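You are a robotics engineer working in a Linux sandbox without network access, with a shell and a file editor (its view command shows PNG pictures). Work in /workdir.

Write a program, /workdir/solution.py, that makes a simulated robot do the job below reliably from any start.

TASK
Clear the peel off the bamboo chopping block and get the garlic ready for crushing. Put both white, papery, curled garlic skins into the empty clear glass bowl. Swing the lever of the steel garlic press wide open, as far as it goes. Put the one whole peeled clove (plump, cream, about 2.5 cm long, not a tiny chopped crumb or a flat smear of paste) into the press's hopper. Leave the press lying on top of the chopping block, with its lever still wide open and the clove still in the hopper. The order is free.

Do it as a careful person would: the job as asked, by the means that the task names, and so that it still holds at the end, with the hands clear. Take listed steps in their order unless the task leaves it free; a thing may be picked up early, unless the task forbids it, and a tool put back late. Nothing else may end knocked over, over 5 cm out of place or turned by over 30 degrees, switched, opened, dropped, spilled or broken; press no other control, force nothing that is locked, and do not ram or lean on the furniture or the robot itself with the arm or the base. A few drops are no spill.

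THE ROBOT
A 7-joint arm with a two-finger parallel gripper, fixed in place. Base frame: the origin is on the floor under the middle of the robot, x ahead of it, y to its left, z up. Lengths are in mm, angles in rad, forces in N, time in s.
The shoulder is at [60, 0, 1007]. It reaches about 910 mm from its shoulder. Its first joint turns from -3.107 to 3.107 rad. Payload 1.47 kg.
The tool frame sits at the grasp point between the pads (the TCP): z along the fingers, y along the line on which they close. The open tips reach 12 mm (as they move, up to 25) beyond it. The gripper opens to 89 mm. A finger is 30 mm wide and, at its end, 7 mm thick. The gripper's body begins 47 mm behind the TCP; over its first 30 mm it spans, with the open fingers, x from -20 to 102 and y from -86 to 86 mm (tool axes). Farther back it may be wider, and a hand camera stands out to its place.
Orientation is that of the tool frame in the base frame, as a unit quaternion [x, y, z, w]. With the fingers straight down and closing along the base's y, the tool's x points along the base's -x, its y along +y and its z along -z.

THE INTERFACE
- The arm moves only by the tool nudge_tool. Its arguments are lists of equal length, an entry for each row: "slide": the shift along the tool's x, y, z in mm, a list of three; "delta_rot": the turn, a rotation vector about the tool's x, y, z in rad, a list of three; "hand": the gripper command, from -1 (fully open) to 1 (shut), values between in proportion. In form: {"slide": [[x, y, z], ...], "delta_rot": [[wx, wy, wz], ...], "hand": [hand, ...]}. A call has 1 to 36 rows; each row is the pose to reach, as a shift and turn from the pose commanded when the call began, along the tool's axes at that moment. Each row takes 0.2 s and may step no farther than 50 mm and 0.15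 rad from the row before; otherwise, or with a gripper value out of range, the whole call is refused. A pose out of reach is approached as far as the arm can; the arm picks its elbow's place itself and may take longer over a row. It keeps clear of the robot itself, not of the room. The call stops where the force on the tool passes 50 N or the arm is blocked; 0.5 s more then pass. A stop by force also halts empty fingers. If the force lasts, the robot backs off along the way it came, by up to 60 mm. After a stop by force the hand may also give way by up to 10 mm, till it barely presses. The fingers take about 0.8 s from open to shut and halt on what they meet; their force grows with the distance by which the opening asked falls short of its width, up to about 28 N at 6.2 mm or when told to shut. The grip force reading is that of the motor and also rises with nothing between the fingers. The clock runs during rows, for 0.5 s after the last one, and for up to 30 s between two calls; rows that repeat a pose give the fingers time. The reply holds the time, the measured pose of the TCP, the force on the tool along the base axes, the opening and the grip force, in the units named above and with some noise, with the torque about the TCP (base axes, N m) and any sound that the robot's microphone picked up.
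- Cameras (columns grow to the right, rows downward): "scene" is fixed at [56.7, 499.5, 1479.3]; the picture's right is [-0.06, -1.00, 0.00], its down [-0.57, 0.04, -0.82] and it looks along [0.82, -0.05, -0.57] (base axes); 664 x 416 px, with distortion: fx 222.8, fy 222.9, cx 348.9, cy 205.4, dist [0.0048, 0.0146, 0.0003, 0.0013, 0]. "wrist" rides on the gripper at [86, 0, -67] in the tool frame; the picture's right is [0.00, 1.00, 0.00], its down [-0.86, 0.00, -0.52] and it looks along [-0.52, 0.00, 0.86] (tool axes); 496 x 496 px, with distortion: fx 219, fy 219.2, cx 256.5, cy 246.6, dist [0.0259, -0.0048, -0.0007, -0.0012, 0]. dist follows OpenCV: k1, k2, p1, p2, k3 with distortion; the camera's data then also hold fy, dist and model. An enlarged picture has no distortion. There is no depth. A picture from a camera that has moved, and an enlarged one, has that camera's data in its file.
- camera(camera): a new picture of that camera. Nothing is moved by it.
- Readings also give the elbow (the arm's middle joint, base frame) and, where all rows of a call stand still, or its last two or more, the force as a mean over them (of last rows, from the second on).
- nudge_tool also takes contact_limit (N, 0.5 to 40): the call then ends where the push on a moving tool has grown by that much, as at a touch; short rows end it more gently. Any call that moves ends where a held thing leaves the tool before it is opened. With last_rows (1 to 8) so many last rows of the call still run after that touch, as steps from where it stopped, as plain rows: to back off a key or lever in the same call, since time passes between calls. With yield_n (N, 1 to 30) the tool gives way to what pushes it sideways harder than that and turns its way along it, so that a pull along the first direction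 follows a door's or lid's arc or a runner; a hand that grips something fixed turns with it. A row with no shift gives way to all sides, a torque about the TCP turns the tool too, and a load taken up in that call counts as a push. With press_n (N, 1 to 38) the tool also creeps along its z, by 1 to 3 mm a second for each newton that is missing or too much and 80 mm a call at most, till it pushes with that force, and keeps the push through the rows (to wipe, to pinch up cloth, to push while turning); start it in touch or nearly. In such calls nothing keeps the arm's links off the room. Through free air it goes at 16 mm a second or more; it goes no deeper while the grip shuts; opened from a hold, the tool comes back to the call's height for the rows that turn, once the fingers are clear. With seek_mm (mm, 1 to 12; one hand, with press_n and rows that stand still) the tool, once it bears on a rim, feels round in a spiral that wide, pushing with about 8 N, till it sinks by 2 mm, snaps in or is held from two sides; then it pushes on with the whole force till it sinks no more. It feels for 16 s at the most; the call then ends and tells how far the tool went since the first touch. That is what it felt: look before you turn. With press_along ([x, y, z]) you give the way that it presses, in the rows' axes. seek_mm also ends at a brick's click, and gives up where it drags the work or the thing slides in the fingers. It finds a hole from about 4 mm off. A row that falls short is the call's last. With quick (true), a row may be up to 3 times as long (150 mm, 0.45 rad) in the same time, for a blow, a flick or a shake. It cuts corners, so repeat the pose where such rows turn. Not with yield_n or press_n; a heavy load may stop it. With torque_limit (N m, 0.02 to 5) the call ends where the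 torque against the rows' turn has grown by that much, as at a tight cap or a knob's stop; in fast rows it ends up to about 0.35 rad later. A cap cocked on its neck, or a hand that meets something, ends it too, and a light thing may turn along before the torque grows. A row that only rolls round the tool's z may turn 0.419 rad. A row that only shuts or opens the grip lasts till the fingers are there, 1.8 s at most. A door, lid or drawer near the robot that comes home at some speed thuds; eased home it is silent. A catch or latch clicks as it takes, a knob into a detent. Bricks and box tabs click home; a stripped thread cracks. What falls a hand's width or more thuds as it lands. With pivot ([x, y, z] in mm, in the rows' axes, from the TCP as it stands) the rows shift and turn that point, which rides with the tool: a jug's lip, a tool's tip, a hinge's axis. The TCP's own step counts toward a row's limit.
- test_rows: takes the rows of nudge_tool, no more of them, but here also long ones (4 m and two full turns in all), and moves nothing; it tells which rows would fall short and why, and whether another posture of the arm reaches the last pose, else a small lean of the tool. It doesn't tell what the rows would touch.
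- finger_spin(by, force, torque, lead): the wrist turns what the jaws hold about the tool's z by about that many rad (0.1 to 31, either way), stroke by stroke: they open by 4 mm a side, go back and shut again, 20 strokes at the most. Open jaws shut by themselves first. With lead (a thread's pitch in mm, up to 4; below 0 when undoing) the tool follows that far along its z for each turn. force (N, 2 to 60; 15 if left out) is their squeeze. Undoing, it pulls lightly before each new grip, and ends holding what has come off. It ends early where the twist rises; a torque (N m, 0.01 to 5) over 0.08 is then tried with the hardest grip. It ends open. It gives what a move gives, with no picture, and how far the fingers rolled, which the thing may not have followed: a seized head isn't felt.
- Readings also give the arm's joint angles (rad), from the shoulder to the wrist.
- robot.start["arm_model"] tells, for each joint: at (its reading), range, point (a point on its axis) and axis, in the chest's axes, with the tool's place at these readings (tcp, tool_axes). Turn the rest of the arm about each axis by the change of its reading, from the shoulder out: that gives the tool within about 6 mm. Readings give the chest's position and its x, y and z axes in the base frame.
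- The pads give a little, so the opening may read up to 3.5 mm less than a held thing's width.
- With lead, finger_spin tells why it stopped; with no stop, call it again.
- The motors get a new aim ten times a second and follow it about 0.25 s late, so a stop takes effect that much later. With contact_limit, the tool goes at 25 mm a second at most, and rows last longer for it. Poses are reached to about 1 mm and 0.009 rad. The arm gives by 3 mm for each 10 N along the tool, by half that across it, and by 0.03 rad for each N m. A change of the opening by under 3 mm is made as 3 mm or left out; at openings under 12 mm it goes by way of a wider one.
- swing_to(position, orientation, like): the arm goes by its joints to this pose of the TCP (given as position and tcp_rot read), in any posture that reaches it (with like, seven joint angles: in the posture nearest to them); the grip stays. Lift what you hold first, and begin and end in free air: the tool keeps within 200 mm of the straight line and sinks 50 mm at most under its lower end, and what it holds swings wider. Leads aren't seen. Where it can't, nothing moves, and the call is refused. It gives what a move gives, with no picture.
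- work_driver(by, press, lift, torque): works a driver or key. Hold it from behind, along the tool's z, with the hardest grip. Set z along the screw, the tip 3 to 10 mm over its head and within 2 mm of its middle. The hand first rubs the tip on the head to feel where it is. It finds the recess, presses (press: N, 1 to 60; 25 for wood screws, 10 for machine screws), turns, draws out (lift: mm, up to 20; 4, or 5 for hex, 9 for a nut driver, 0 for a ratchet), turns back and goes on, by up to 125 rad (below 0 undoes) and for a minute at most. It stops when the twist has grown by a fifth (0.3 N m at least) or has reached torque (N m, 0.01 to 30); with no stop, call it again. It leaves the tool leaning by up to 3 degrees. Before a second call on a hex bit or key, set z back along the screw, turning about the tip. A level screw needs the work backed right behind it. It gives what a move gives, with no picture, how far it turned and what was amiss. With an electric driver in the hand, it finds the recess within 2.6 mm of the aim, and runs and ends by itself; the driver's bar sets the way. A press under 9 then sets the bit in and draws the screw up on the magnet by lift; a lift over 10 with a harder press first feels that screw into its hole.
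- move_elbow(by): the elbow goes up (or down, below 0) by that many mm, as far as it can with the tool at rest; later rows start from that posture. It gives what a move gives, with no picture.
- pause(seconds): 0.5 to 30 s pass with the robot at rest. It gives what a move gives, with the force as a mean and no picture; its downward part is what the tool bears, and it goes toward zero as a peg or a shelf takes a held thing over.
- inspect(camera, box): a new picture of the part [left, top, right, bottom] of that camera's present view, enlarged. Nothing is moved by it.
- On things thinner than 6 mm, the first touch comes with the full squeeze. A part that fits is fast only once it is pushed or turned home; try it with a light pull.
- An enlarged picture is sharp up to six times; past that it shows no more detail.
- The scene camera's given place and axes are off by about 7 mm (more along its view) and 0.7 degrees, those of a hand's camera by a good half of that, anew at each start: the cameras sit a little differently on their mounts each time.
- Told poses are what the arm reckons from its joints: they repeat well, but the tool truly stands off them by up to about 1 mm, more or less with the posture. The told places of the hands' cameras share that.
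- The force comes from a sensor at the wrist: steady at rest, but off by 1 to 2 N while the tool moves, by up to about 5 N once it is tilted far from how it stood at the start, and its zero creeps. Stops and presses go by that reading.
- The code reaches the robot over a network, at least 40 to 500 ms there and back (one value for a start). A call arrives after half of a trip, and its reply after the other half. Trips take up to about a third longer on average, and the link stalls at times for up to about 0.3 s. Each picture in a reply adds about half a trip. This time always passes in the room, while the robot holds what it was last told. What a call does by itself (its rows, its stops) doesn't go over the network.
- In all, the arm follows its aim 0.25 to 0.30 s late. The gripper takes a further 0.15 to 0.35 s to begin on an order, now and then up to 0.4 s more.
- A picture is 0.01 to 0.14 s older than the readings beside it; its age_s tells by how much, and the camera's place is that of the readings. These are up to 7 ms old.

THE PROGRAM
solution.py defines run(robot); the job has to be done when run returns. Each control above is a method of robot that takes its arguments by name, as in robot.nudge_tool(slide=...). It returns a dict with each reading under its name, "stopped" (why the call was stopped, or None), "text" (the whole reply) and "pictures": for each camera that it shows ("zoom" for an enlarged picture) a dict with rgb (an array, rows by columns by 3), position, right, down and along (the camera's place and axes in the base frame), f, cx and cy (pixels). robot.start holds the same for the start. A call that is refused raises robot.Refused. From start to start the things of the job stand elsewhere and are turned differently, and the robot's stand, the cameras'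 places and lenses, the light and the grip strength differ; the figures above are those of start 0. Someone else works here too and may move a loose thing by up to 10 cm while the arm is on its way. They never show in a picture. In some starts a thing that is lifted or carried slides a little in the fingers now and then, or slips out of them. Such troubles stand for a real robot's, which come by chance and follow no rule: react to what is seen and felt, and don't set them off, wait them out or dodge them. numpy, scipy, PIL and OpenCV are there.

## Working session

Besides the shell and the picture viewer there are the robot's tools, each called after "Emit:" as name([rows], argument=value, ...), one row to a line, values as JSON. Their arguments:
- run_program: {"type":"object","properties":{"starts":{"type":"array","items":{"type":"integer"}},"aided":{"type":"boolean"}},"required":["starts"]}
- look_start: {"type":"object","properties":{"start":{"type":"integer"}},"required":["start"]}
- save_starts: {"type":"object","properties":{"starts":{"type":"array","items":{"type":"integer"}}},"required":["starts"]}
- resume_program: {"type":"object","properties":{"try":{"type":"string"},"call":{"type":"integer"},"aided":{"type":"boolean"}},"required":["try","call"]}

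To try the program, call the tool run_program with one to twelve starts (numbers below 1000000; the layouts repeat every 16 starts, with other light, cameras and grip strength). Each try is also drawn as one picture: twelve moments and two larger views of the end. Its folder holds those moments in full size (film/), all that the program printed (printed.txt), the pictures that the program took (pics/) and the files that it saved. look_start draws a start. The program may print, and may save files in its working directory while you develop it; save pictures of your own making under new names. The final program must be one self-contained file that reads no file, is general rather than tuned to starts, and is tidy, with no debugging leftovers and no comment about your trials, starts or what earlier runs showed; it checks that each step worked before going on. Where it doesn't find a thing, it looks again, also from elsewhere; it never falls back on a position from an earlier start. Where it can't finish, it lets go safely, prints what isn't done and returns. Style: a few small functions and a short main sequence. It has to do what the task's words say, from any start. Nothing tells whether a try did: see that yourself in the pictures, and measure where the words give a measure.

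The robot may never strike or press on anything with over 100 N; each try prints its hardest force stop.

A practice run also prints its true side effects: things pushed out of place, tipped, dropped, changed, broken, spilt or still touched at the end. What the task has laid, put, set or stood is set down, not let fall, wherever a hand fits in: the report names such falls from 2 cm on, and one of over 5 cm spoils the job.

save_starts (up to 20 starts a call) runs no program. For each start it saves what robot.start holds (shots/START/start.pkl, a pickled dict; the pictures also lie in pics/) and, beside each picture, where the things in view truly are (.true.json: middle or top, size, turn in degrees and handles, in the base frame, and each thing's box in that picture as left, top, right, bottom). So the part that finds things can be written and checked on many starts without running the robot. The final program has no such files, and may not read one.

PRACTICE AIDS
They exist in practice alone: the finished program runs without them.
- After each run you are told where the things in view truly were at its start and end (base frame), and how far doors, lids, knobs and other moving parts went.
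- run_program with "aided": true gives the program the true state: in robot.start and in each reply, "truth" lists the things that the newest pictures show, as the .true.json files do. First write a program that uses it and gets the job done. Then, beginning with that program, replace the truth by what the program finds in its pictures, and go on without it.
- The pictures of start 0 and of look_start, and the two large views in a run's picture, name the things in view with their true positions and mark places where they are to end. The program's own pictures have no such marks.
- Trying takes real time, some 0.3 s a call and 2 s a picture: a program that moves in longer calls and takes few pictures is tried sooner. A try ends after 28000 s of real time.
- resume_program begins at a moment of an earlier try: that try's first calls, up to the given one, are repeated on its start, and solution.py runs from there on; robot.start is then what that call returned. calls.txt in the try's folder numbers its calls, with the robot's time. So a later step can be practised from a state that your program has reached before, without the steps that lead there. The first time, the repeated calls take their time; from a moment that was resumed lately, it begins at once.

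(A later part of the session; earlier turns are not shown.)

Emit:
run_program(starts=[23], aided=true)

```text
start 23: the program ran to its end; ended at 96 s after 51 calls; force stops 0; side effects: garlic press lever was not taken as far as it goes; picture: runs/026_start23/film.png
truly, at the start (base frame, mm): garlic skin middle [637.0, 218.0, 929.0], turned 59.0 degrees; glass scraps bowl middle [597.0, -72.0, 913.0], turned -62.0 degrees; garlic skin middle [559.0, 306.0, 931.0], turned -125.0 degrees; garlic press lever middle [445.0, -243.0, 916.0], turned to -0.0 degrees (shut 0.0, open 140.0); peeled garlic clove middle [518.0, 274.0, 930.0], turned -90.0 degrees; garlic press hopper top [390.0, -261.0, 885.0], turned 18.0 degrees; garlic press middle [450.0, -242.0, 901.0], turned 18.0 degrees; chopping block top top [518.0, 274.0, 923.0], turned -90.0 degrees
truly, at the end (base frame, mm): garlic skin middle [637.0, 218.0, 929.0], turned 59.0 degrees; glass scraps bowl middle [597.0, -72.0, 913.0], turned -62.0 degrees; garlic skin middle [559.0, 306.0, 931.0], turned -125.0 degrees; garlic press lever middle [445.0, -243.0, 916.0], turned to -0.0 degrees (shut 0.0, open 140.0); peeled garlic clove middle [518.0, 274.0, 930.0], turned -90.0 degrees; garlic press hopper top [390.0, -261.0, 885.0], turned 18.0 degrees; garlic press middle [450.0, -242.0, 901.0], turned 18.0 degrees; chopping block top top [518.0, 274.0, 923.0], turned -90.0 degrees; bamboo chopping block middle [518.0, 274.0, 901.0], turned -90.0 degrees; garlic paste middle [389.0, 252.0, 925.0]; saucer middle [795.0, 265.0, 890.0], turned -90.0 degrees; garlic paste middle [372.0, 213.0, 925.0]; garlic paste middle [360.0, 281.0, 924.0]; teaspoon middle [790.0, 385.0,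 887.0], turned -6.0 degrees; small glass dish middle [775.0, 460.0, 897.0], turned -90.0 degrees; egg middle [904.0, 145.0, 904.0], turned -102.0 degrees
truly, parts that move: garlic press lever turns from 0 (shut) to 140 (open) degrees: -0 at the start, -0 to -0 on the way, -0 at the end
2.02 28 55 True tips [-0.16  0.25 18.84] torque [0.03, 0.02, 0.05] [-0.01  0.7   0.19  1.31  0.78  1.52 -0.49] [ 288.    7. 1199.]
2.02 28 62 True tips [-0.15 -0.5  25.25] torque [0.0, 0.0, 0.01] [-0.06  0.75  0.23  1.29  0.85  1.58 -0.52] [ 297.   -3. 1187.]
2.02 28 68 True tips [ 0.3  -0.16 34.29] torque [0.03, 0.0, -0.01] [-0.1   0.8   0.26  1.25  0.9   1.64 -0.52] [ 305.  -11. 1175.]
2.02 42 55 True tips [ 0.82 -0.06 24.11] torque [0.02, 0.02, 0.04] [-0.01  0.7   0.19  1.29  0.78  1.54 -0.48] [ 288.    8. 1198.]
2.02 42 62 True tips [ 0.43 -0.58 28.04] torque [0.0, 0.0, 0.01] [-0.06  0.75  0.22  1.27  0.85  1.59 -0.51] [ 297.   -2. 1187.]
2.02 42 68 True tips [ 0.17  0.11 38.47] torque [0.02, 0.01, 0.01] [-0.1   0.79  0.25  1.25  0.91  1.64 -0.52] [ 304.  -11. 1177.]
0.45 28 55 True tips [ 0.69 -0.59 18.76] torque [0.04, -0.14, -0.08] [ 0.96  0.18 -0.55  2.44 -0.21 -0.42 -1.32] [ 137.   62. 1288.]
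0.45 28 62 True tips [-0.21 -0.05 25.33] torque [0.05, -0.15, -0.09] [ 1.    0.24 -0.58  2.48 -0.13 -0.64 -1.36] [ 145.   79. 1281.]
0.45 28 68 True tips [ 0.8   0.36 34.56] torque [0.05, -0.12, -0.1] [ 1.    0.3  -0.57  2.5  -0.08 -0.81 -1.37] [ 154.   93. 1274.]
0.45 42 55 True tips [ 0.8  -0.5  23.93] torque [0.04, -0.17, -0.11] [ 1.11  0.18 -0.71  2.44 -0.27 -0.41 -1.26] [ 132.   67. 1288.]
0.45 42 62 True tips [-0.16  0.13 27.76] torque [0.05, -0.13, -0.07] [ 1.13  0.25 -0.73  2.48 -0.2  -0.61 -1.28] [ 138.   84. 1281.]
0.45 42 68 True tips [ 0.05  0.24 38.14] torque [0.06, -0.15, -0.1] [ 1.13  0.31 -0.73  2.5  -0.14 -0.8  -1.28] [ 146.  101. 1274.]
```

View /workdir/tmp/m.png

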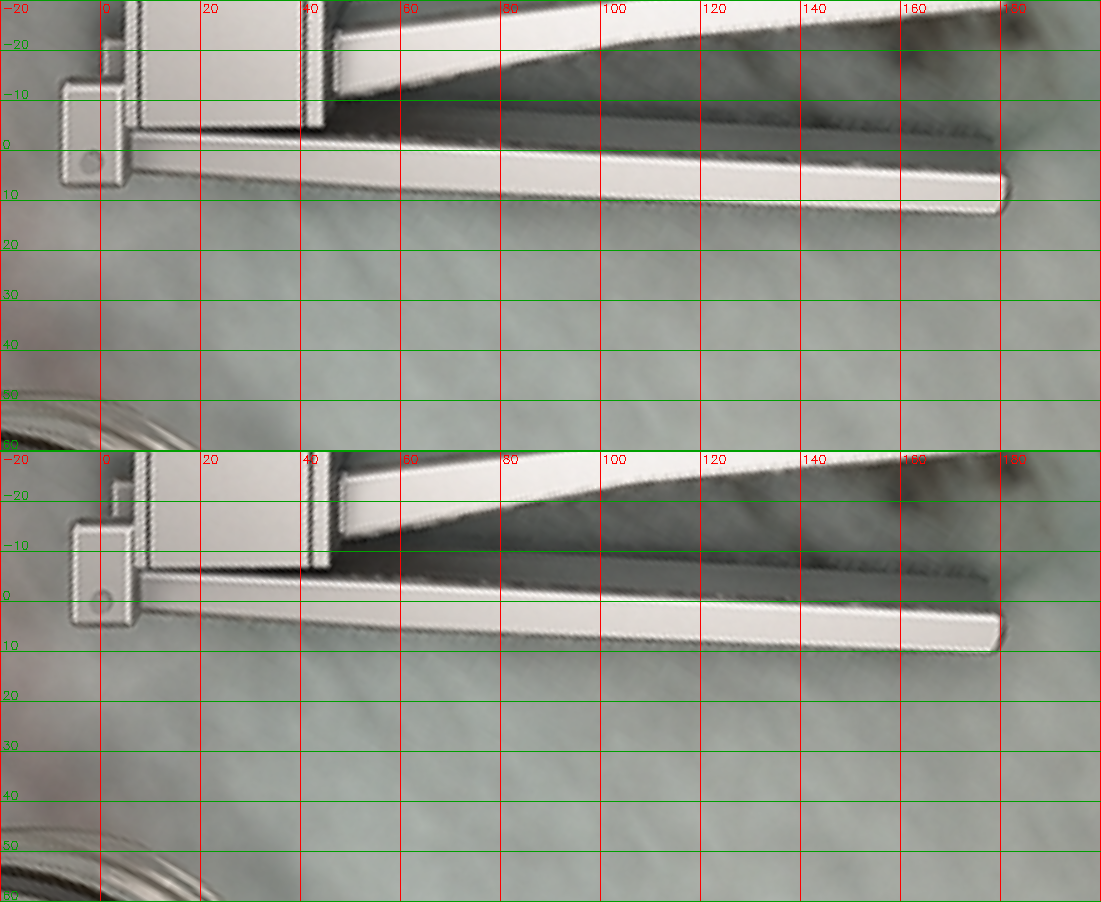

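```bash
cd /workdir; wc -l dev/main.py; sed -n 1,330p dev/main.py
```

```text
950 dev/main.py
"""Puts the garlic skins into the glass bowl, lays the press open on the chopping block and loads the clove.

Lengths are in mm, angles in rad. A pose of the hand is [x, y, z of the finger tips, yaw, lean along x, lean along y].
A place of a thing is [x, y, z of what it stands on, heading]; the press's origin is under its hinge.
"""
from contextlib import suppress
from types import SimpleNamespace

import cv2
import numpy as np
from scipy import ndimage
from scipy.optimize import least_squares
from scipy.spatial.transform import Rotation

UP = np.array([0.0, 0.0, 1.0])
FULL_OPEN, PINCH_OPEN, TIP_LENGTH = 89.0, 33.0, 25.0
WRIST_BACK, WRIST_SIDE, ARM_REACH = 272.0, 76.0, 644.0
CAMERA_FROM_TIPS, CAMERA_TILT = np.array([86.0, 0.0, -92.0]), 0.54
SURVEY = [((370, -220, 320), np.pi, -CAMERA_TILT), ((370, 220, 320), np.pi, -CAMERA_TILT),
          ((440, 30, 270), np.pi / 2, 0.0), ((440, -30, 270), 3 * np.pi / 2, 0.0)]
SURVEY_SHIFTS = [(0, 0, 0), (60, -130, 30), (60, 130, 30)]
VIEWPOINTS = [(-60, 0, 0), (-70, 80, 0), (-70, -80, 0), (50, 0, 0)]
WORK_MIDDLE, WORK_HALF = (550, 0), (330, 600)

BLOCK_HALF, BLOCK_HEIGHT = np.array([175.0, 225.0]), 43.0
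BOWL_RADIUS, BOWL_HEIGHT, BOWL_FLOOR = 70.0, 65.0, 5.0
HINGE, HOPPER, PRESS_GRIP = np.array([0, 0, 35.5]), np.array([25.0, 0, 29]), np.array([31.0, 0, 6])
PRESS_LENGTH, LEVER_GRIP, LEVER_SLANT, WIDE_OPEN = 181.0, 125.0, np.radians(67), np.radians(140)
# Length, width, and brightness, yellowness and olive tint against the wood, each with its spread.
LOOKS = {"skin": ((32, 17.5, 0.15, -0.22, -0.12), (5, 2.8, 0.21, 0.035, 0.025)),
         "clove": ((25.5, 18.5, 0.18, -0.05, 0.03), (3.5, 2.2, 0.21, 0.02, 0.018))}


class Setback(Exception):
    """A step did not work out; the hand lets go, and the step begins again with a new look."""


class Missing(Setback):
    """A thing was looked for from all sides in vain; the step is given up."""


def expect(condition, complaint):
    if not condition:
        raise Setback(complaint)


# ---------------------------------------------------------------- geometry

def heading(angle):
    return np.stack([np.cos(angle), np.sin(angle), np.zeros_like(angle)], -1)


def wrap(angle, period=2 * np.pi):
    return (angle + period / 2) % period - period / 2


def apart(a, b):
    """Distance seen from above."""
    return np.linalg.norm(a[..., :2] - b[..., :2], axis=-1)


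def off_line(point, start, end):
    """Distance from a line segment, seen from above."""
    start, way = start[..., :2], end[..., :2] - start[..., :2]
    share = np.clip(np.sum((point[..., :2] - start) * way, -1) / (np.sum(way ** 2, -1) + 1e-9), 0, 1)
    return apart(start + share[..., None] * way, point)


def placed(points, place):
    """Points of a thing in the base frame, for one place or for many."""
    points, place = np.asarray(points, float), np.asarray(place, float)
    place = place.reshape(place.shape[:-1] + (1,) * (points.ndim - 1) + (4,))
    flat = (points[..., 0] + 1j * points[..., 1]) * np.exp(1j * place[..., 3])
    return np.stack([flat.real, flat.imag, points[..., 2] + 0 * flat.real], -1) + place[..., :3]


def relative(points, place):
    """Points of the base frame in the axes of a thing."""
    return placed(points - place[:3], [0, 0, 0, -place[3]])


def grid(middle, half, step):
    x, y = np.meshgrid(*(np.arange(-h, h + step / 2, step) for h in np.broadcast_to(half, 2)))
    return np.stack([x, y, 0 * x], -1) + middle[:3]


def pose_at(tips, yaw, pitch=0.0):
    return np.r_[tips, yaw, pitch * heading(yaw)[:2]]


def raised(pose, by):
    return pose + np.r_[by * UP, 0, 0, 0]


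def tool_axes(pose):
    return (Rotation.from_rotvec([pose[5], -pose[4], 0]) * Rotation.from_euler("ZY", [pose[3], np.pi])).as_matrix()


# ---------------------------------------------------------------- the hand's camera

class View:
    """A picture of the hand's camera; mount is the error of the camera's told place and axes."""

    def __init__(self, picture, tcp, axes, opening, mount):
        self.rgb, self.tcp, self.axes, self.opening = picture["rgb"], tcp, axes, opening
        self.lens = np.array([[picture["f"], 0, picture["cx"]], [0, picture.get("fy", picture["f"]), picture["cy"]],
                              [0, 0, 1]])
        self.dist = np.array(picture.get("dist", np.zeros(5)), float)
        self.told = picture["position"], np.stack([picture[k] for k in ("right", "down", "along")], 1)
        r, g, b = np.log(cv2.GaussianBlur(self.rgb.astype(np.float32), (0, 0), 0.7) + 4).transpose(2, 0, 1)
        self.tones = np.dstack([(r + g + b) / 3, (r + g) / 2 - b, r - g])
        self.edges = edge_field(self.tones, 1.5)
        self.remount(mount)
        self.hide_hand()

    def remount(self, mount):
        position, frame = self.told
        self.position = position + frame @ mount[:3]
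        self.frame = frame @ Rotation.from_rotvec(mount[3:]).as_matrix()

    def project(self, points):
        local = (points - self.position) @ self.frame
        x, y = np.moveaxis(np.clip(local[..., :2] / np.maximum(local[..., 2:], 1.0), -2.5, 2.5), -1, 0)
        k1, k2, p1, p2, _ = self.dist
        r2 = x * x + y * y
        radial = 1 + k1 * r2 + k2 * r2 * r2
        bent = np.stack([x * radial + 2 * p1 * x * y + p2 * (r2 + 2 * x * x),
                         y * radial + 2 * p2 * x * y + p1 * (r2 + 2 * y * y)], -1)
        return bent * np.diag(self.lens)[:2] + self.lens[:2, 2]

    def sights(self, pixels):
        """Unit rays through pixels, in the camera's axes."""
        flat = cv2.undistortPoints(np.reshape(pixels, (-1, 1, 2)).astype(float), self.lens, self.dist)[:, 0]
        rays = np.c_[flat, np.ones(len(flat))]
        return rays / np.linalg.norm(rays, axis=1, keepdims=True)

    def sample(self, image, points):
        return cv2.remap(image, self.project(points).astype(np.float32), None, cv2.INTER_LINEAR)

    def hide(self, points):
        cv2.fillConvexPoly(self.free, cv2.convexHull(self.project(points).reshape(-1, 2).astype(np.int32)), 0)

    def hide_hand(self):
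        self.free = np.ones(self.rgb.shape[:2], np.uint8)
        gap = self.opening / 2
        tip = np.sqrt(55 ** 2 - (gap - 9) ** 2) - 28
        boxes = [((-22, 24), (-95, 95), (-60, -42))]
        for side in (-1, 1):
            boxes += [((-18, 18), side * np.array([gap - 2, gap + 10]), (-30, tip)),
                      ((-18, 18), side * np.array([gap - 2, gap + 22]), (-45, tip - 18)),
                      ((-18, 20), side * np.array([gap - 12, gap + 44]), (-55, tip - 45))]
        for box in boxes:
            self.hide(np.stack(np.meshgrid(*box), -1) @ self.axes.T + self.tcp)


def matched_sights(views):
    sift = cv2.SIFT_create(1500, contrastThreshold=0.008)
    found = [sift.detectAndCompute(cv2.cvtColor(v.rgb, cv2.COLOR_RGB2GRAY), v.free) for v in views]
    pairs = []
    for i, j in zip(*np.tril_indices(len(views), -1)):
        good = [a for a, b in cv2.BFMatcher().knnMatch(found[i][1], found[j][1], k=2) if a.distance < 0.8 * b.distance]
        if good:
            pairs.append((views[i], views[i].sights([found[i][0][m.queryIdx].pt for m in good]),
                          views[j], views[j].sights([found[j][0][m.trainIdx].pt for m in good])))
    return pairs


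def cross_sights(pairs):
    """Where each pair of rays comes closest, and the angle by which they miss."""
    points, misses = [], []
    for first, a, second, b in pairs:
        a, b, base = a @ first.frame.T, b @ second.frame.T, second.position - first.position
        normal = np.cross(a, b)
        square = np.sum(normal ** 2, 1) + 1e-9
        far_a, far_b = (np.sum(np.cross(base, ray) * normal, 1) / square for ray in (b, a))
        points.append((first.position + far_a[:, None] * a + second.position + far_b[:, None] * b) / 2)
        misses.append(normal @ base / np.sqrt(square) / np.hypot(far_a, far_b))
    return np.concatenate(points), np.concatenate(misses)


def calibrate(views):
    """The mount that makes the views agree, and the heights of the points that they share."""
    pairs, scale, error = matched_sights(views), np.repeat([3, 0.006], 3), np.zeros(6)

    def misses(guess, keep):
        for view in views:
            view.remount(guess * scale)
        return np.r_[cross_sights(pairs)[1][keep] / 0.0015, guess]

    for gate in (0.03, 0.008, 0.004):
        points, miss = cross_sights(pairs)
        keep = (np.abs(miss) < gate) & (np.abs(points[:, 2] - np.median(points[:, 2])) < 120)
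        error = least_squares(misses, error, args=(keep,), loss="cauchy", f_scale=gate / 0.004).x
        misses(error, keep)
    return error * scale, cross_sights(pairs)[0][keep, 2]


def counter_height(heights):
    """The level with the most points on it and on a block's top above it."""
    levels = np.arange(heights.min(), heights.max(), 0.5)[:, None]
    votes = [np.exp(-((heights - levels - step) / 4) ** 2).sum(1) for step in (0, BLOCK_HEIGHT)]
    return levels[np.argmax(votes[0] * votes[1]), 0]


# ---------------------------------------------------------------- rigid things, found by their edges

def wire(*lines, step, weight=1.0):
    """Strokes along lines and their mirror images, each as two ends of x, y, z and a weight (below 0: no edge)."""
    strokes = []
    for line in lines:
        for a, b in zip(line[:-1], line[1:]):
            stops = np.linspace([*a, weight], [*b, weight], max(2, round(np.linalg.norm(np.subtract(a, b)) / step) + 1))
            strokes += list(zip(stops[:-1], stops[1:]))
    return np.concatenate([strokes, np.multiply(strokes, [1, -1, 1, 1])])


def lever_wire(angle):
    """The sides of the lever's upper face, which is its back when shut and its belly when thrown over."""
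    face = 41 if angle < np.pi / 2 else 29
    strokes = wire([(-4, 9.5, face), (PRESS_LENGTH, 9.5, face + 2)], step=6)
    strokes[..., :3] = (strokes[..., :3] - HINGE) @ Rotation.from_euler("y", angle).as_matrix() + HINGE
    return strokes


# A model is a list of parts, all of which have to show.
BLOCK = [wire(BLOCK_HALF[[0, 1, 1]] * [(1, 0, 0), (1, 1, 0), (-1, 1, 0), (-1, 0, 0)], step=12)]
BOWL = [wire((BOWL_RADIUS - 1) * heading(np.linspace(0, np.pi, 37)) + (BOWL_HEIGHT - 1) * UP, step=6)]
HOPPER_SIDES = wire([(7.5, 10, 29), (7.5, 15.5, 29), (42.5, 15.5, 29), (42.5, 10, 29)], [(-6, 15, 40), (6, 15, 40)], step=2.5)
SHUT_PRESS = [HOPPER_SIDES,
              np.concatenate([lever_wire(0), wire([(5, 2, 41), (175, 2, 43)], step=6, weight=-0.7),
                              wire([(-40, 9.5, 41), (-14, 9.5, 41)], [(191, 9.5, 43), (217, 9.5, 43)], step=5, weight=-1)]),
              wire([(-4, 0, 41), (-4, 9, 41)], [(PRESS_LENGTH, 0, 43), (PRESS_LENGTH, 9, 43)], step=2.5)]
OPEN_PRESS = [HOPPER_SIDES,
              wire([(7.5, 0, 29), (7.5, 10, 29)], [(42.5, 0, 29), (42.5, 10, 29)], step=1.5),
              wire([(46, 9.5, 28), (105, 9.5, 15), (180, 9.5, 8.5)], step=8)]


def edge_field(tones, blur):
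    """How clearly an edge runs through each pixel, as a vector that points along twice its direction."""
    down, across = np.gradient(cv2.GaussianBlur(tones[..., :2], (0, 0), 0.6), axis=(0, 1))
    slope = across + 1j * down
    field = -np.sum(slope ** 2, 2) / (np.sum(np.abs(slope) ** 2, 2) + 0.05 ** 2)
    return cv2.GaussianBlur(np.dstack([field.real, field.imag]), (0, 0), blur)


def stroke_vectors(ends, strokes):
    """The edge field that strokes with these ends would have."""
    way = ends[..., 1, :] - ends[..., 0, :]
    return heading(2 * np.arctan2(way[..., 1], way[..., 0]))[..., :2] * strokes[:, 0, 3:]


def disc(radius):
    return cv2.getStructuringElement(cv2.MORPH_ELLIPSE, (2 * radius + 1,) * 2)


def sweep(views, model, middle, half, count=3, turns=np.arange(0, 2 * np.pi, 0.05), step=2.0):
    """The likeliest rough places of a model on the level of middle."""
    strokes = np.concatenate(model)
    reach = int(np.hypot(*strokes[..., :2].T).max() / step) + 2
    points = grid(middle[:3] + np.median(strokes[..., 2]) * UP, np.add(half, reach * step), step)
    seen = [cv2.erode(v.sample(v.free, points), disc(3))[..., None] for v in views]
    field = sum(edge_field(v.sample(v.tones, points), 0.7) * s for v, s in zip(views, seen)) / (sum(seen) + np.float32(0.5))
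    scores = []
    for ends in placed(strokes, np.outer(turns, [0, 0, 0, 1])):
        stencil = np.zeros((2 * reach + 1, 2 * reach + 1, 2), np.float32)
        x, y, _ = np.round(ends.mean(1).T / step).astype(int) + reach
        np.add.at(stencil, (y, x), stroke_vectors(ends, strokes))
        scores.append(cv2.matchTemplate(field, stencil, cv2.TM_CCORR))
    best, turn, places = np.max(scores, 0), np.argmax(scores, 0), []
    for _ in range(count):
        y, x = np.unravel_index(best.argmax(), best.shape)
        places.append(np.r_[points[y + reach, x + reach, :2], middle[2], turns[turn[y, x]]])
        cv2.circle(best, (int(x), int(y)), int(30 / step), 0, -1)
    return places


def agreement(views, model, places):
    """How well the views show the model at each of the places, from 0 to 1."""
    parts = []
    for strokes in model:
        total, count = 0.3, 1.0
        for view in views:
            ends = view.project(placed(strokes, places))
            pixels = ends.mean(-2).astype(np.float32)
            seen, edges = (cv2.remap(image, pixels, None, cv2.INTER_LINEAR) for image in (view.free, view.edges))
            total = total + np.sum(seen * np.sum(edges * stroke_vectors(ends, strokes), -1), 1)
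            count = count + np.sum(seen * (strokes[:, 0, 3] > 0), 1)
        parts.append(np.clip(total / count, 0.02, 1))
    return np.exp(np.mean(np.log(parts), 0))


def settle(views, model, place):
    """The place near the given one at which the model agrees best, and its agreement."""
    steps = np.linspace(-1, 1, 9)
    steps = np.stack(np.meshgrid(steps, steps, 0, 1.5 * steps / np.concatenate(model).max()), -1).reshape(-1, 4)
    for span in (6, 3, 1):
        scores = agreement(views, model, place + span * steps)
        place = place + span * steps[scores.argmax()]
    return SimpleNamespace(place=place, score=scores.max(), model=model)


# ---------------------------------------------------------------- bits of garlic, found by their outlines

def crispness(tones, seen):
    """How far the slopes of the colour stand out of the ground's grain."""
    tones = np.dstack([cv2.GaussianBlur(tones[..., k], (0, 0), blur) for k, blur in enumerate((0.8, 1.3, 1.3))])
    slopes = np.stack(np.gradient(tones - cv2.GaussianBlur(tones, (0, 0), 3), axis=(0, 1)), 2)
    plain = seen
    for _ in range(4):
        weights = np.linalg.inv(np.cov(slopes[plain][::7].reshape(-1, 3).T)).astype(np.float32)
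        crisp = np.sqrt(np.sum(slopes @ weights * slopes, (2, 3)) / 6)
        plain = seen & (crisp < 2)
    return crisp * seen


def enclosed(edges):
    patches, _ = ndimage.label(cv2.morphologyEx(np.uint8(edges), cv2.MORPH_CLOSE, disc(3)) == 0)
    ground = (np.bincount(patches.ravel())[patches] > 4000) & (patches > 0)
    return cv2.dilate(cv2.erode(np.uint8(~ground), disc(11)), disc(8))


def describe(points, tones, sharpness):
    light, yellow, red = np.median(tones, 0)
    unlike = np.linalg.norm(tones[:, 1:] - (yellow, red), axis=1)
    points = points[unlike <= max(0.1, np.median(unlike))]
    spread, axes = np.linalg.eigh(np.cov(points[:, :2].T))
    size = 4 * np.sqrt(spread[::-1])
    looks = np.r_[size, light, yellow, yellow - red]
    misfits = {kind: np.sum(((looks - usual) / leeway) ** 2) for kind, (usual, leeway) in LOOKS.items()}
    kind, score = min(misfits, key=misfits.get), sharpness * np.sqrt(len(points) / 1400)
```

```bash
cd /workdir; sed -n 330,660p dev/main.py
```

```text
    kind, score = min(misfits, key=misfits.get), sharpness * np.sqrt(len(points) / 1400)
    return SimpleNamespace(place=np.r_[points.mean(0), np.arctan2(axes[1, 1], axes[0, 1])], size=size, looks=looks,
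                           score=score, misfit=misfits[kind], kind=kind if misfits[kind] < 11 and score > 4 else "scrap")


def find_bits(view, middle, half, wood):
    """The small things that lie on the level of middle, the clearest first."""
    points = grid(middle, half, 0.5)
    seen = cv2.erode(view.sample(view.free, points + 7 * UP), disc(6)) > 0
    if seen.mean() < 0.05:
        return []
    tones = view.sample(view.tones, points + 7 * UP)
    crisp = crispness(tones, seen)
    ridge = np.log(cv2.dilate(crisp, disc(2)) + 0.1)
    tones = cv2.GaussianBlur(tones, (0, 0), 1.5) - wood
    masks = [enclosed(crisp > level) for level in (1.9, 2.4, 3.0, 4.0, 5.5)]
    masks.append(cv2.morphologyEx(np.uint8(seen & (tones[..., 2] - tones[..., 1] > 0.07)), cv2.MORPH_OPEN, disc(5)))
    found, bits, whole = [], [], ndimage.binary_erosion(seen)
    for outline in (o for mask in masks for o in cv2.findContours(mask, cv2.RETR_LIST, cv2.CHAIN_APPROX_NONE)[0]):
        rim = outline[:, 0, 1], outline[:, 0, 0]
        if 200 < cv2.contourArea(outline) < 9000 and whole[rim].all():
            blob = cv2.drawContours(np.zeros_like(masks[0]), [outline], 0, 1, -1) > 0
            found.append(describe(points[blob], tones[blob], np.exp(ridge[rim].mean())))
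    for bit in sorted(found, key=lambda b: (b.kind == "scrap", -b.score)):
        if bit.score > 2.2 and bit.size[0] < 70 and all(apart(bit.place, other.place) > 14 for other in bits):
            bits.append(bit)
    return bits


def bit_outline(bit):
    return placed(heading(np.arange(0, 2 * np.pi, 0.2)) * np.r_[bit.size / 2, 0] + 7 * UP, bit.place)


# ---------------------------------------------------------------- the arm

class Arm:
    def __init__(self, robot):
        self.robot, self.state, self.jaws, self.mount = robot, robot.start, FULL_OPEN, np.zeros(6)
        self.shoulder = np.array(robot.start["chest position"]) + robot.start["arm_model"]["point"][0]
        self.safe_height = self.shoulder[2] + 140
        self.finder = View(robot.start["pictures"]["wrist"], self.tcp, self.axes, self.jaws, self.mount)

    @property
    def tcp(self):
        return np.array(self.state["position"], float)

    @property
    def axes(self):
        return Rotation.from_quat(self.state["tcp_rot"]).as_matrix()

    @property
    def pose(self):
        _, y, z = self.axes.T
        lean = z[:2] / np.sinc(np.arccos(np.clip(-z[2], -1, 1)) / np.pi)
        y = Rotation.from_rotvec([-lean[1], lean[0], 0]).apply(y)
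        wound = self.easy_yaw(self.tcp) - self.state["joint angles"][6]
        return np.r_[self.tcp + TIP_LENGTH * z, wound + wrap(np.arctan2(-y[0], y[1]) - wound), lean]

    @property
    def holding(self):
        return self.state["gripper_force"] > 2.5 and self.state["opening"] > 4

    def bearing(self, point):
        return np.arctan2(point[..., 1] - self.shoulder[1], point[..., 0] - self.shoulder[0])

    def easy_yaw(self, point, like=None, period=2 * np.pi):
        """The yaw in the middle of the wrist's range over a point, or the nearest to it that equals like."""
        middle = self.bearing(point) + np.pi
        return middle if like is None else middle + wrap(like - middle, period)

    def spare_reach(self, tips, along):
        wrist = tips - WRIST_BACK * along - self.shoulder
        axial = np.sum(wrist * along, -1)
        return ARM_REACH - np.hypot(axial, np.sqrt(np.sum(wrist ** 2, -1) - axial ** 2) - WRIST_SIDE)

    def in_reach(self, pose):
        """The pose, leant outward as far as it takes to reach it."""
        for lean in np.arange(0, 0.8, 0.02):
            leant = pose + np.r_[0, 0, 0, 0, lean * heading(self.bearing(pose))[:2]]
            if self.spare_reach(leant[:3], tool_axes(leant)[:, 2]) >= 0:
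                break
        return leant

    def nudge(self, slides, turns, **limits):
        self.state = self.robot.nudge_tool(slide=np.array(slides).tolist(), delta_rot=np.array(turns).tolist(),
                                           hand=[float(1 - 2 * self.jaws / FULL_OPEN)] * len(slides), **limits)

    def set_jaws(self, opening):
        self.jaws = opening
        self.nudge(np.zeros((3, 3)), np.zeros((3, 3)))

    def follow(self, poses, step=40.0, turn=0.13, **limits):
        """Moves through the poses; tells whether it came to their end."""
        path = [self.pose]
        for pose in map(self.in_reach, poses):
            way = pose - path[-1]
            count = np.ceil(max(np.linalg.norm(way[:3]) / step, (abs(way[3]) + np.hypot(*way[4:])) / turn, 1))
            path += list(np.linspace(path[-1], pose, int(count) + 1)[1:])
        for first in range(1, len(path), 36):
            rows, tcp, axes = path[first:first + 36], self.tcp, self.axes
            self.nudge([(row[:3] - TIP_LENGTH * tool_axes(row)[:, 2] - tcp) @ axes for row in rows],
                       [Rotation.from_matrix(axes.T @ tool_axes(row)).as_rotvec() for row in rows], **limits)
            miss = self.pose - rows[-1]
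            if self.state["stopped"] or np.linalg.norm(miss[:3]) > 12 or np.linalg.norm(miss[3:]) > 0.08:
                return False
        return True

    def shift(self, by, **how):
        return self.follow([self.pose + np.r_[by, 0, 0, 0]], **how)

    def swing(self, pose):
        """Goes by the joints, into a posture with the elbow up; where that is refused it stays."""
        axes = tool_axes(pose)
        like = [self.bearing(pose), 0.2, 0, 1.7, 0, 1.3, self.easy_yaw(pose) - pose[3]]
        with suppress(self.robot.Refused):
            self.state = self.robot.swing_to(position=(pose[:3] - TIP_LENGTH * axes[:, 2]).tolist(),
                                             orientation=Rotation.from_matrix(axes).as_quat().tolist(),
                                             like=np.clip(like, -3, 3).tolist())

    def rise(self):
        return self.pose[2] > self.safe_height - 10 or self.shift((self.safe_height - self.pose[2]) * UP)

    def travel(self, pose, jaws=None):
        """Goes to a pose by way of a height at which nothing is in the way, and sets the jaws up there."""
        expect(self.rise(), "the hand could not rise")
        above = self.in_reach(np.r_[pose[:2], max(pose[2], self.safe_height), pose[3:]])
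        if not self.holding:
            self.swing(above)
            self.jaws = jaws or self.jaws
        expect(self.follow([above, pose]), "the hand did not get where it was going")

    def carry(self, tips, yaw=None, **how):
        """Moves what is held; a small slide in the fingers only interrupts the move."""
        for _ in range(3):
            arrived = self.follow([pose_at(tips, self.pose[3] if yaw is None else yaw)], **{"step": 20, "turn": 0.1, **how})
            expect(self.holding, "what was carried slipped out")
            if arrived:
                return
        raise Setback("the way is blocked")

    def lower(self, tips, slack, touch=2):
        """Feels its way down over the last slack mm; gives the height over tips at which it stopped."""
        yaw = self.pose[3]
        if self.follow([pose_at(tips + slack * UP, yaw)], step=10, contact_limit=touch + 1):
            self.follow([pose_at(tips - 5 * UP, yaw)], step=2, contact_limit=touch)
        return self.pose[2] - tips[2]

    def pinch(self, lift, force):
        """Rises by lift (below 0: bears down) and shuts the jaws bit by bit, no farther than the force takes."""
        self.shift(lift * UP)
        for opening in np.arange(self.jaws - 7, 6, -3.1):
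            self.set_jaws(opening)
            if self.state["gripper_force"] > force:
                self.set_jaws(opening)
                if self.state["gripper_force"] > force:
                    return
        raise Setback("nothing came between the fingers")

    def release(self):
        self.set_jaws(min(FULL_OPEN, self.state["opening"] + 15))

    def let_go(self):
        """Sets down whatever is held, and rises clear."""
        if self.holding:
            self.shift(-200 * UP, step=5, contact_limit=3)
        self.release()
        self.rise()

    def view(self, point=None, half=None):
        """A picture of the hand's camera, enlarged around a point if one is given."""
        if point is None:
            picture = self.robot.camera(camera="wrist")["pictures"]["wrist"]
        else:
            finder, size = self.finder, self.finder.rgb.shape[0]
            point = finder.tcp + finder.axes @ self.axes.T @ (point[:3] - self.tcp)
            half = np.clip(half * finder.lens[0, 0] / ((point - finder.position) @ finder.frame[:, 2]), size / 12, size / 2)
            middle = np.clip(finder.project(point), half, size - half)
            box = [int(edge) for edge in np.r_[middle - half, middle + half]]
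            picture = self.robot.inspect(camera="wrist", box=box)["pictures"]["zoom"]
        return View(picture, self.tcp, self.axes, self.state["opening"], self.mount)

    def put_camera(self, position, yaw, pitch, jaws=None):
        self.travel(pose_at(position - tool_axes(pose_at(position, yaw, pitch)) @ CAMERA_FROM_TIPS, yaw, pitch), jaws)

    def look_down(self, point, half, offset=VIEWPOINTS[0], facing=0.0):
        """Looks straight down from a little beside the point, which keeps the glare off it."""
        position = placed(offset, np.r_[point[:2], self.safe_height + 125, facing])
        position += max(0, 260 - apart(position, self.shoulder)) * heading(self.bearing(position))
        self.put_camera(position, facing + np.pi, -CAMERA_TILT)
        return self.view(point, half)

    def survey(self, shift):
        views = []
        for offset, yaw, pitch in SURVEY:
            self.put_camera(self.shoulder + offset + shift, yaw, pitch, FULL_OPEN)
            views.append(self.view())
        return views


# ---------------------------------------------------------------- what is where

class Kitchen:
    """The latest sightings, and the ways of looking again."""

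    def __init__(self, arm):
        self.arm, self.bits, self.mishaps, self.doubted, self.grips = arm, [], [], [], []
        self.bowl = self.press = self.lever = None
        self.skins_in_bowl, self.loaded = 0, False
        for shift in SURVEY_SHIFTS:
            self.views = arm.survey(shift)
            if self.find_block():
                return
        raise Missing("the chopping block was not found")

    def find_block(self):
        self.arm.mount, heights = calibrate(self.views)
        for view in self.views:
            view.hide_hand()
        self.counter = counter_height(heights)
        top = np.r_[WORK_MIDDLE, self.counter + BLOCK_HEIGHT]
        guess, = sweep(self.views, BLOCK, top, WORK_HALF, 1, np.arange(-np.pi / 2, np.pi / 2, 0.035), 4.0)
        found = settle(self.views, BLOCK, guess)
        self.block, self.arm.safe_height = found.place, top[2] + 220
        face = placed(grid(np.zeros(3), BLOCK_HALF - (55, 25), 4), self.block)
        self.wood = np.median(np.concatenate([v.sample(v.tones, face)[v.sample(v.free, face) > 0] for v in self.views]), 0)
        return found.score > 0.25

    def inside_block(self, points):
        return np.min(BLOCK_HALF - np.abs(relative(points, self.block)[..., :2]), -1)

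    def on_ground(self, point):
        return np.r_[point[:2], self.block[2] if self.inside_block(point[:3]) > 0 else self.counter]

    def spots(self, model, middle, known):
        """Where to look for a thing: at the known spots, then wherever older and newer surveys suggest it."""
        yield from known
        for shift in [None] + SURVEY_SHIFTS:
            if shift is not None:
                self.views = self.arm.survey(shift)
            for level in (self.counter, self.block[2]):
                guesses = sweep(self.views, model, np.r_[WORK_MIDDLE, level], WORK_HALF)
                fits = sorted((settle(self.views, model, guess) for guess in guesses), key=lambda fit: -fit.score)
                yield from (placed(middle, fit.place) for fit in fits if self.on_ground(fit.place)[2] == level)

    def see_bowl(self, view, spot):
        """Tells whether the view shows a see-through bowl near the spot, and notes its place."""
        guess, = sweep([view], BOWL, self.on_ground(spot), 120, 1, [0.0])
        found = settle([view], BOWL, guess)
        rings = (placed(BOWL[0][..., :3] * (size, size, 1), found.place) for size in (0.65, 1.25))
        within, around = (np.median(view.sample(view.tones, ring)[..., 0]) for ring in rings)
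        seen = found.score > 0.55 and abs(within - around) < 0.4
        if seen:
            self.bowl = found.place * [1, 1, 1, 0]
        return seen

    def find_bowl(self):
        for spot in self.spots(BOWL, np.zeros(3), [] if self.bowl is None else [self.bowl[:3]]):
            if self.see_bowl(self.arm.look_down(spot + BOWL_HEIGHT * UP, 130), spot):
                return
        raise Missing("the bowl was not found")

    def track_bowl(self):
        """Finds the bowl again, if it can from where the hand is."""
        if not self.see_bowl(self.arm.view(), self.bowl):
            self.find_bowl()

    def count_skins_in_bowl(self):
        self.find_bowl()
        floor = self.bowl[:3] + BOWL_FLOOR * UP
        bits = find_bits(self.arm.view(floor, 70), floor, 65, self.wood)
        area = sum(b.size.prod() for b in bits if apart(b.place, floor) < 42 and b.score > 4 and b.looks[4] < -0.05)
        self.skins_in_bowl = int(area > 350) + int(area > 900)

    def find_press(self):
        middle = np.array([50.0, 0, 0])
        known = [] if self.press is None else [placed(middle, self.press)] + self.mishaps[:1]
        for spot in self.spots(SHUT_PRESS, middle, known):
            for _ in range(2):
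                view = self.arm.look_down(self.on_ground(spot) + 30 * UP, 180, (-90, 0, 0), self.arm.bearing(spot))
                found = max((settle([view], model, guess) for model in (SHUT_PRESS, OPEN_PRESS)
                             for level in (self.counter, self.block[2])
                             for guess in sweep([view], model, np.r_[spot[:2], level], 150)
                             if self.on_ground(placed(middle, guess))[2] == level), key=lambda fit: fit.score, default=None)
                if found is None or found.score < 0.3:
                    break
                if apart(placed(middle, found.place), spot) < 30 and found.score > 0.42:
                    return self.read_press(view, found)
                spot = placed(middle, found.place)
        raise Missing("the press was not found")

    def read_press(self, view, found):
        self.press, self.lever, self.loaded = found.place, 0.0, False
        if found.model is OPEN_PRESS:
            angles = np.radians(np.arange(40, 151, 2))
            self.lever = max(angles, key=lambda angle: agreement([view], [lever_wire(angle)], found.place[None]))
            inside = placed(grid(HOPPER - 14 * UP, (13, 11), 0.5), self.press)
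            close = self.arm.view(placed(HOPPER, self.press), 60)
            self.loaded = np.mean(close.sample(close.tones, inside)[..., 1] - self.wood[1] > -0.16) > 0.15

    def still_there(self, model, place, around):
        """Whether a thing, seen from just over one of its points, is in its place; one found there anew is."""
        if any(apart(place, earlier) < 3 for earlier in self.doubted):
            return True
        found = settle([self.arm.view(placed(around, place), 110)], model, place)
        there = found.score > (0.35 if model is SHUT_PRESS else 0.55) and apart(placed(around, found.place), placed(around, place)) < 6
        self.doubted = [] if there else [place]
        return there

    def solids(self):
        """Points on the bowl, the press's body and its lever, as separate convex shapes."""
        shapes = []
        if self.bowl is not None:
            rim = BOWL[0][:, 0, :3]
            shapes.append(placed(np.concatenate([rim, rim * [0.9, 0.9, 0.5], rim * [0.5, 0.5, 0]]), self.bowl))
        if self.press is not None:
            body = np.concatenate(OPEN_PRESS)[:, 0, :3]
            shapes += [placed(np.concatenate([body, body * [1, 1, 0]]), self.press),
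                       placed(lever_wire(self.lever)[:, 0, :3], self.press)]
        return shapes

    def note_bits(self, view, spot, half):
        """Replaces what is known of the bits around a spot by what the view shows."""
        for shape in self.solids():
            view.hide(shape)
        fresh = []
        for level in (self.counter, self.block[2]):
            for bit in find_bits(view, np.r_[spot[:2], level], half, self.wood):
                sight = bit.place[:3] - view.position
                bit.on_block = self.inside_block(bit.place[:3] + sight * (self.block[2] - level) / sight[2]) > 0
                if bit.on_block == (level > self.counter) and np.abs(bit.place[:2] - spot[:2]).max() < half - 20:
                    fresh.append(bit)
```

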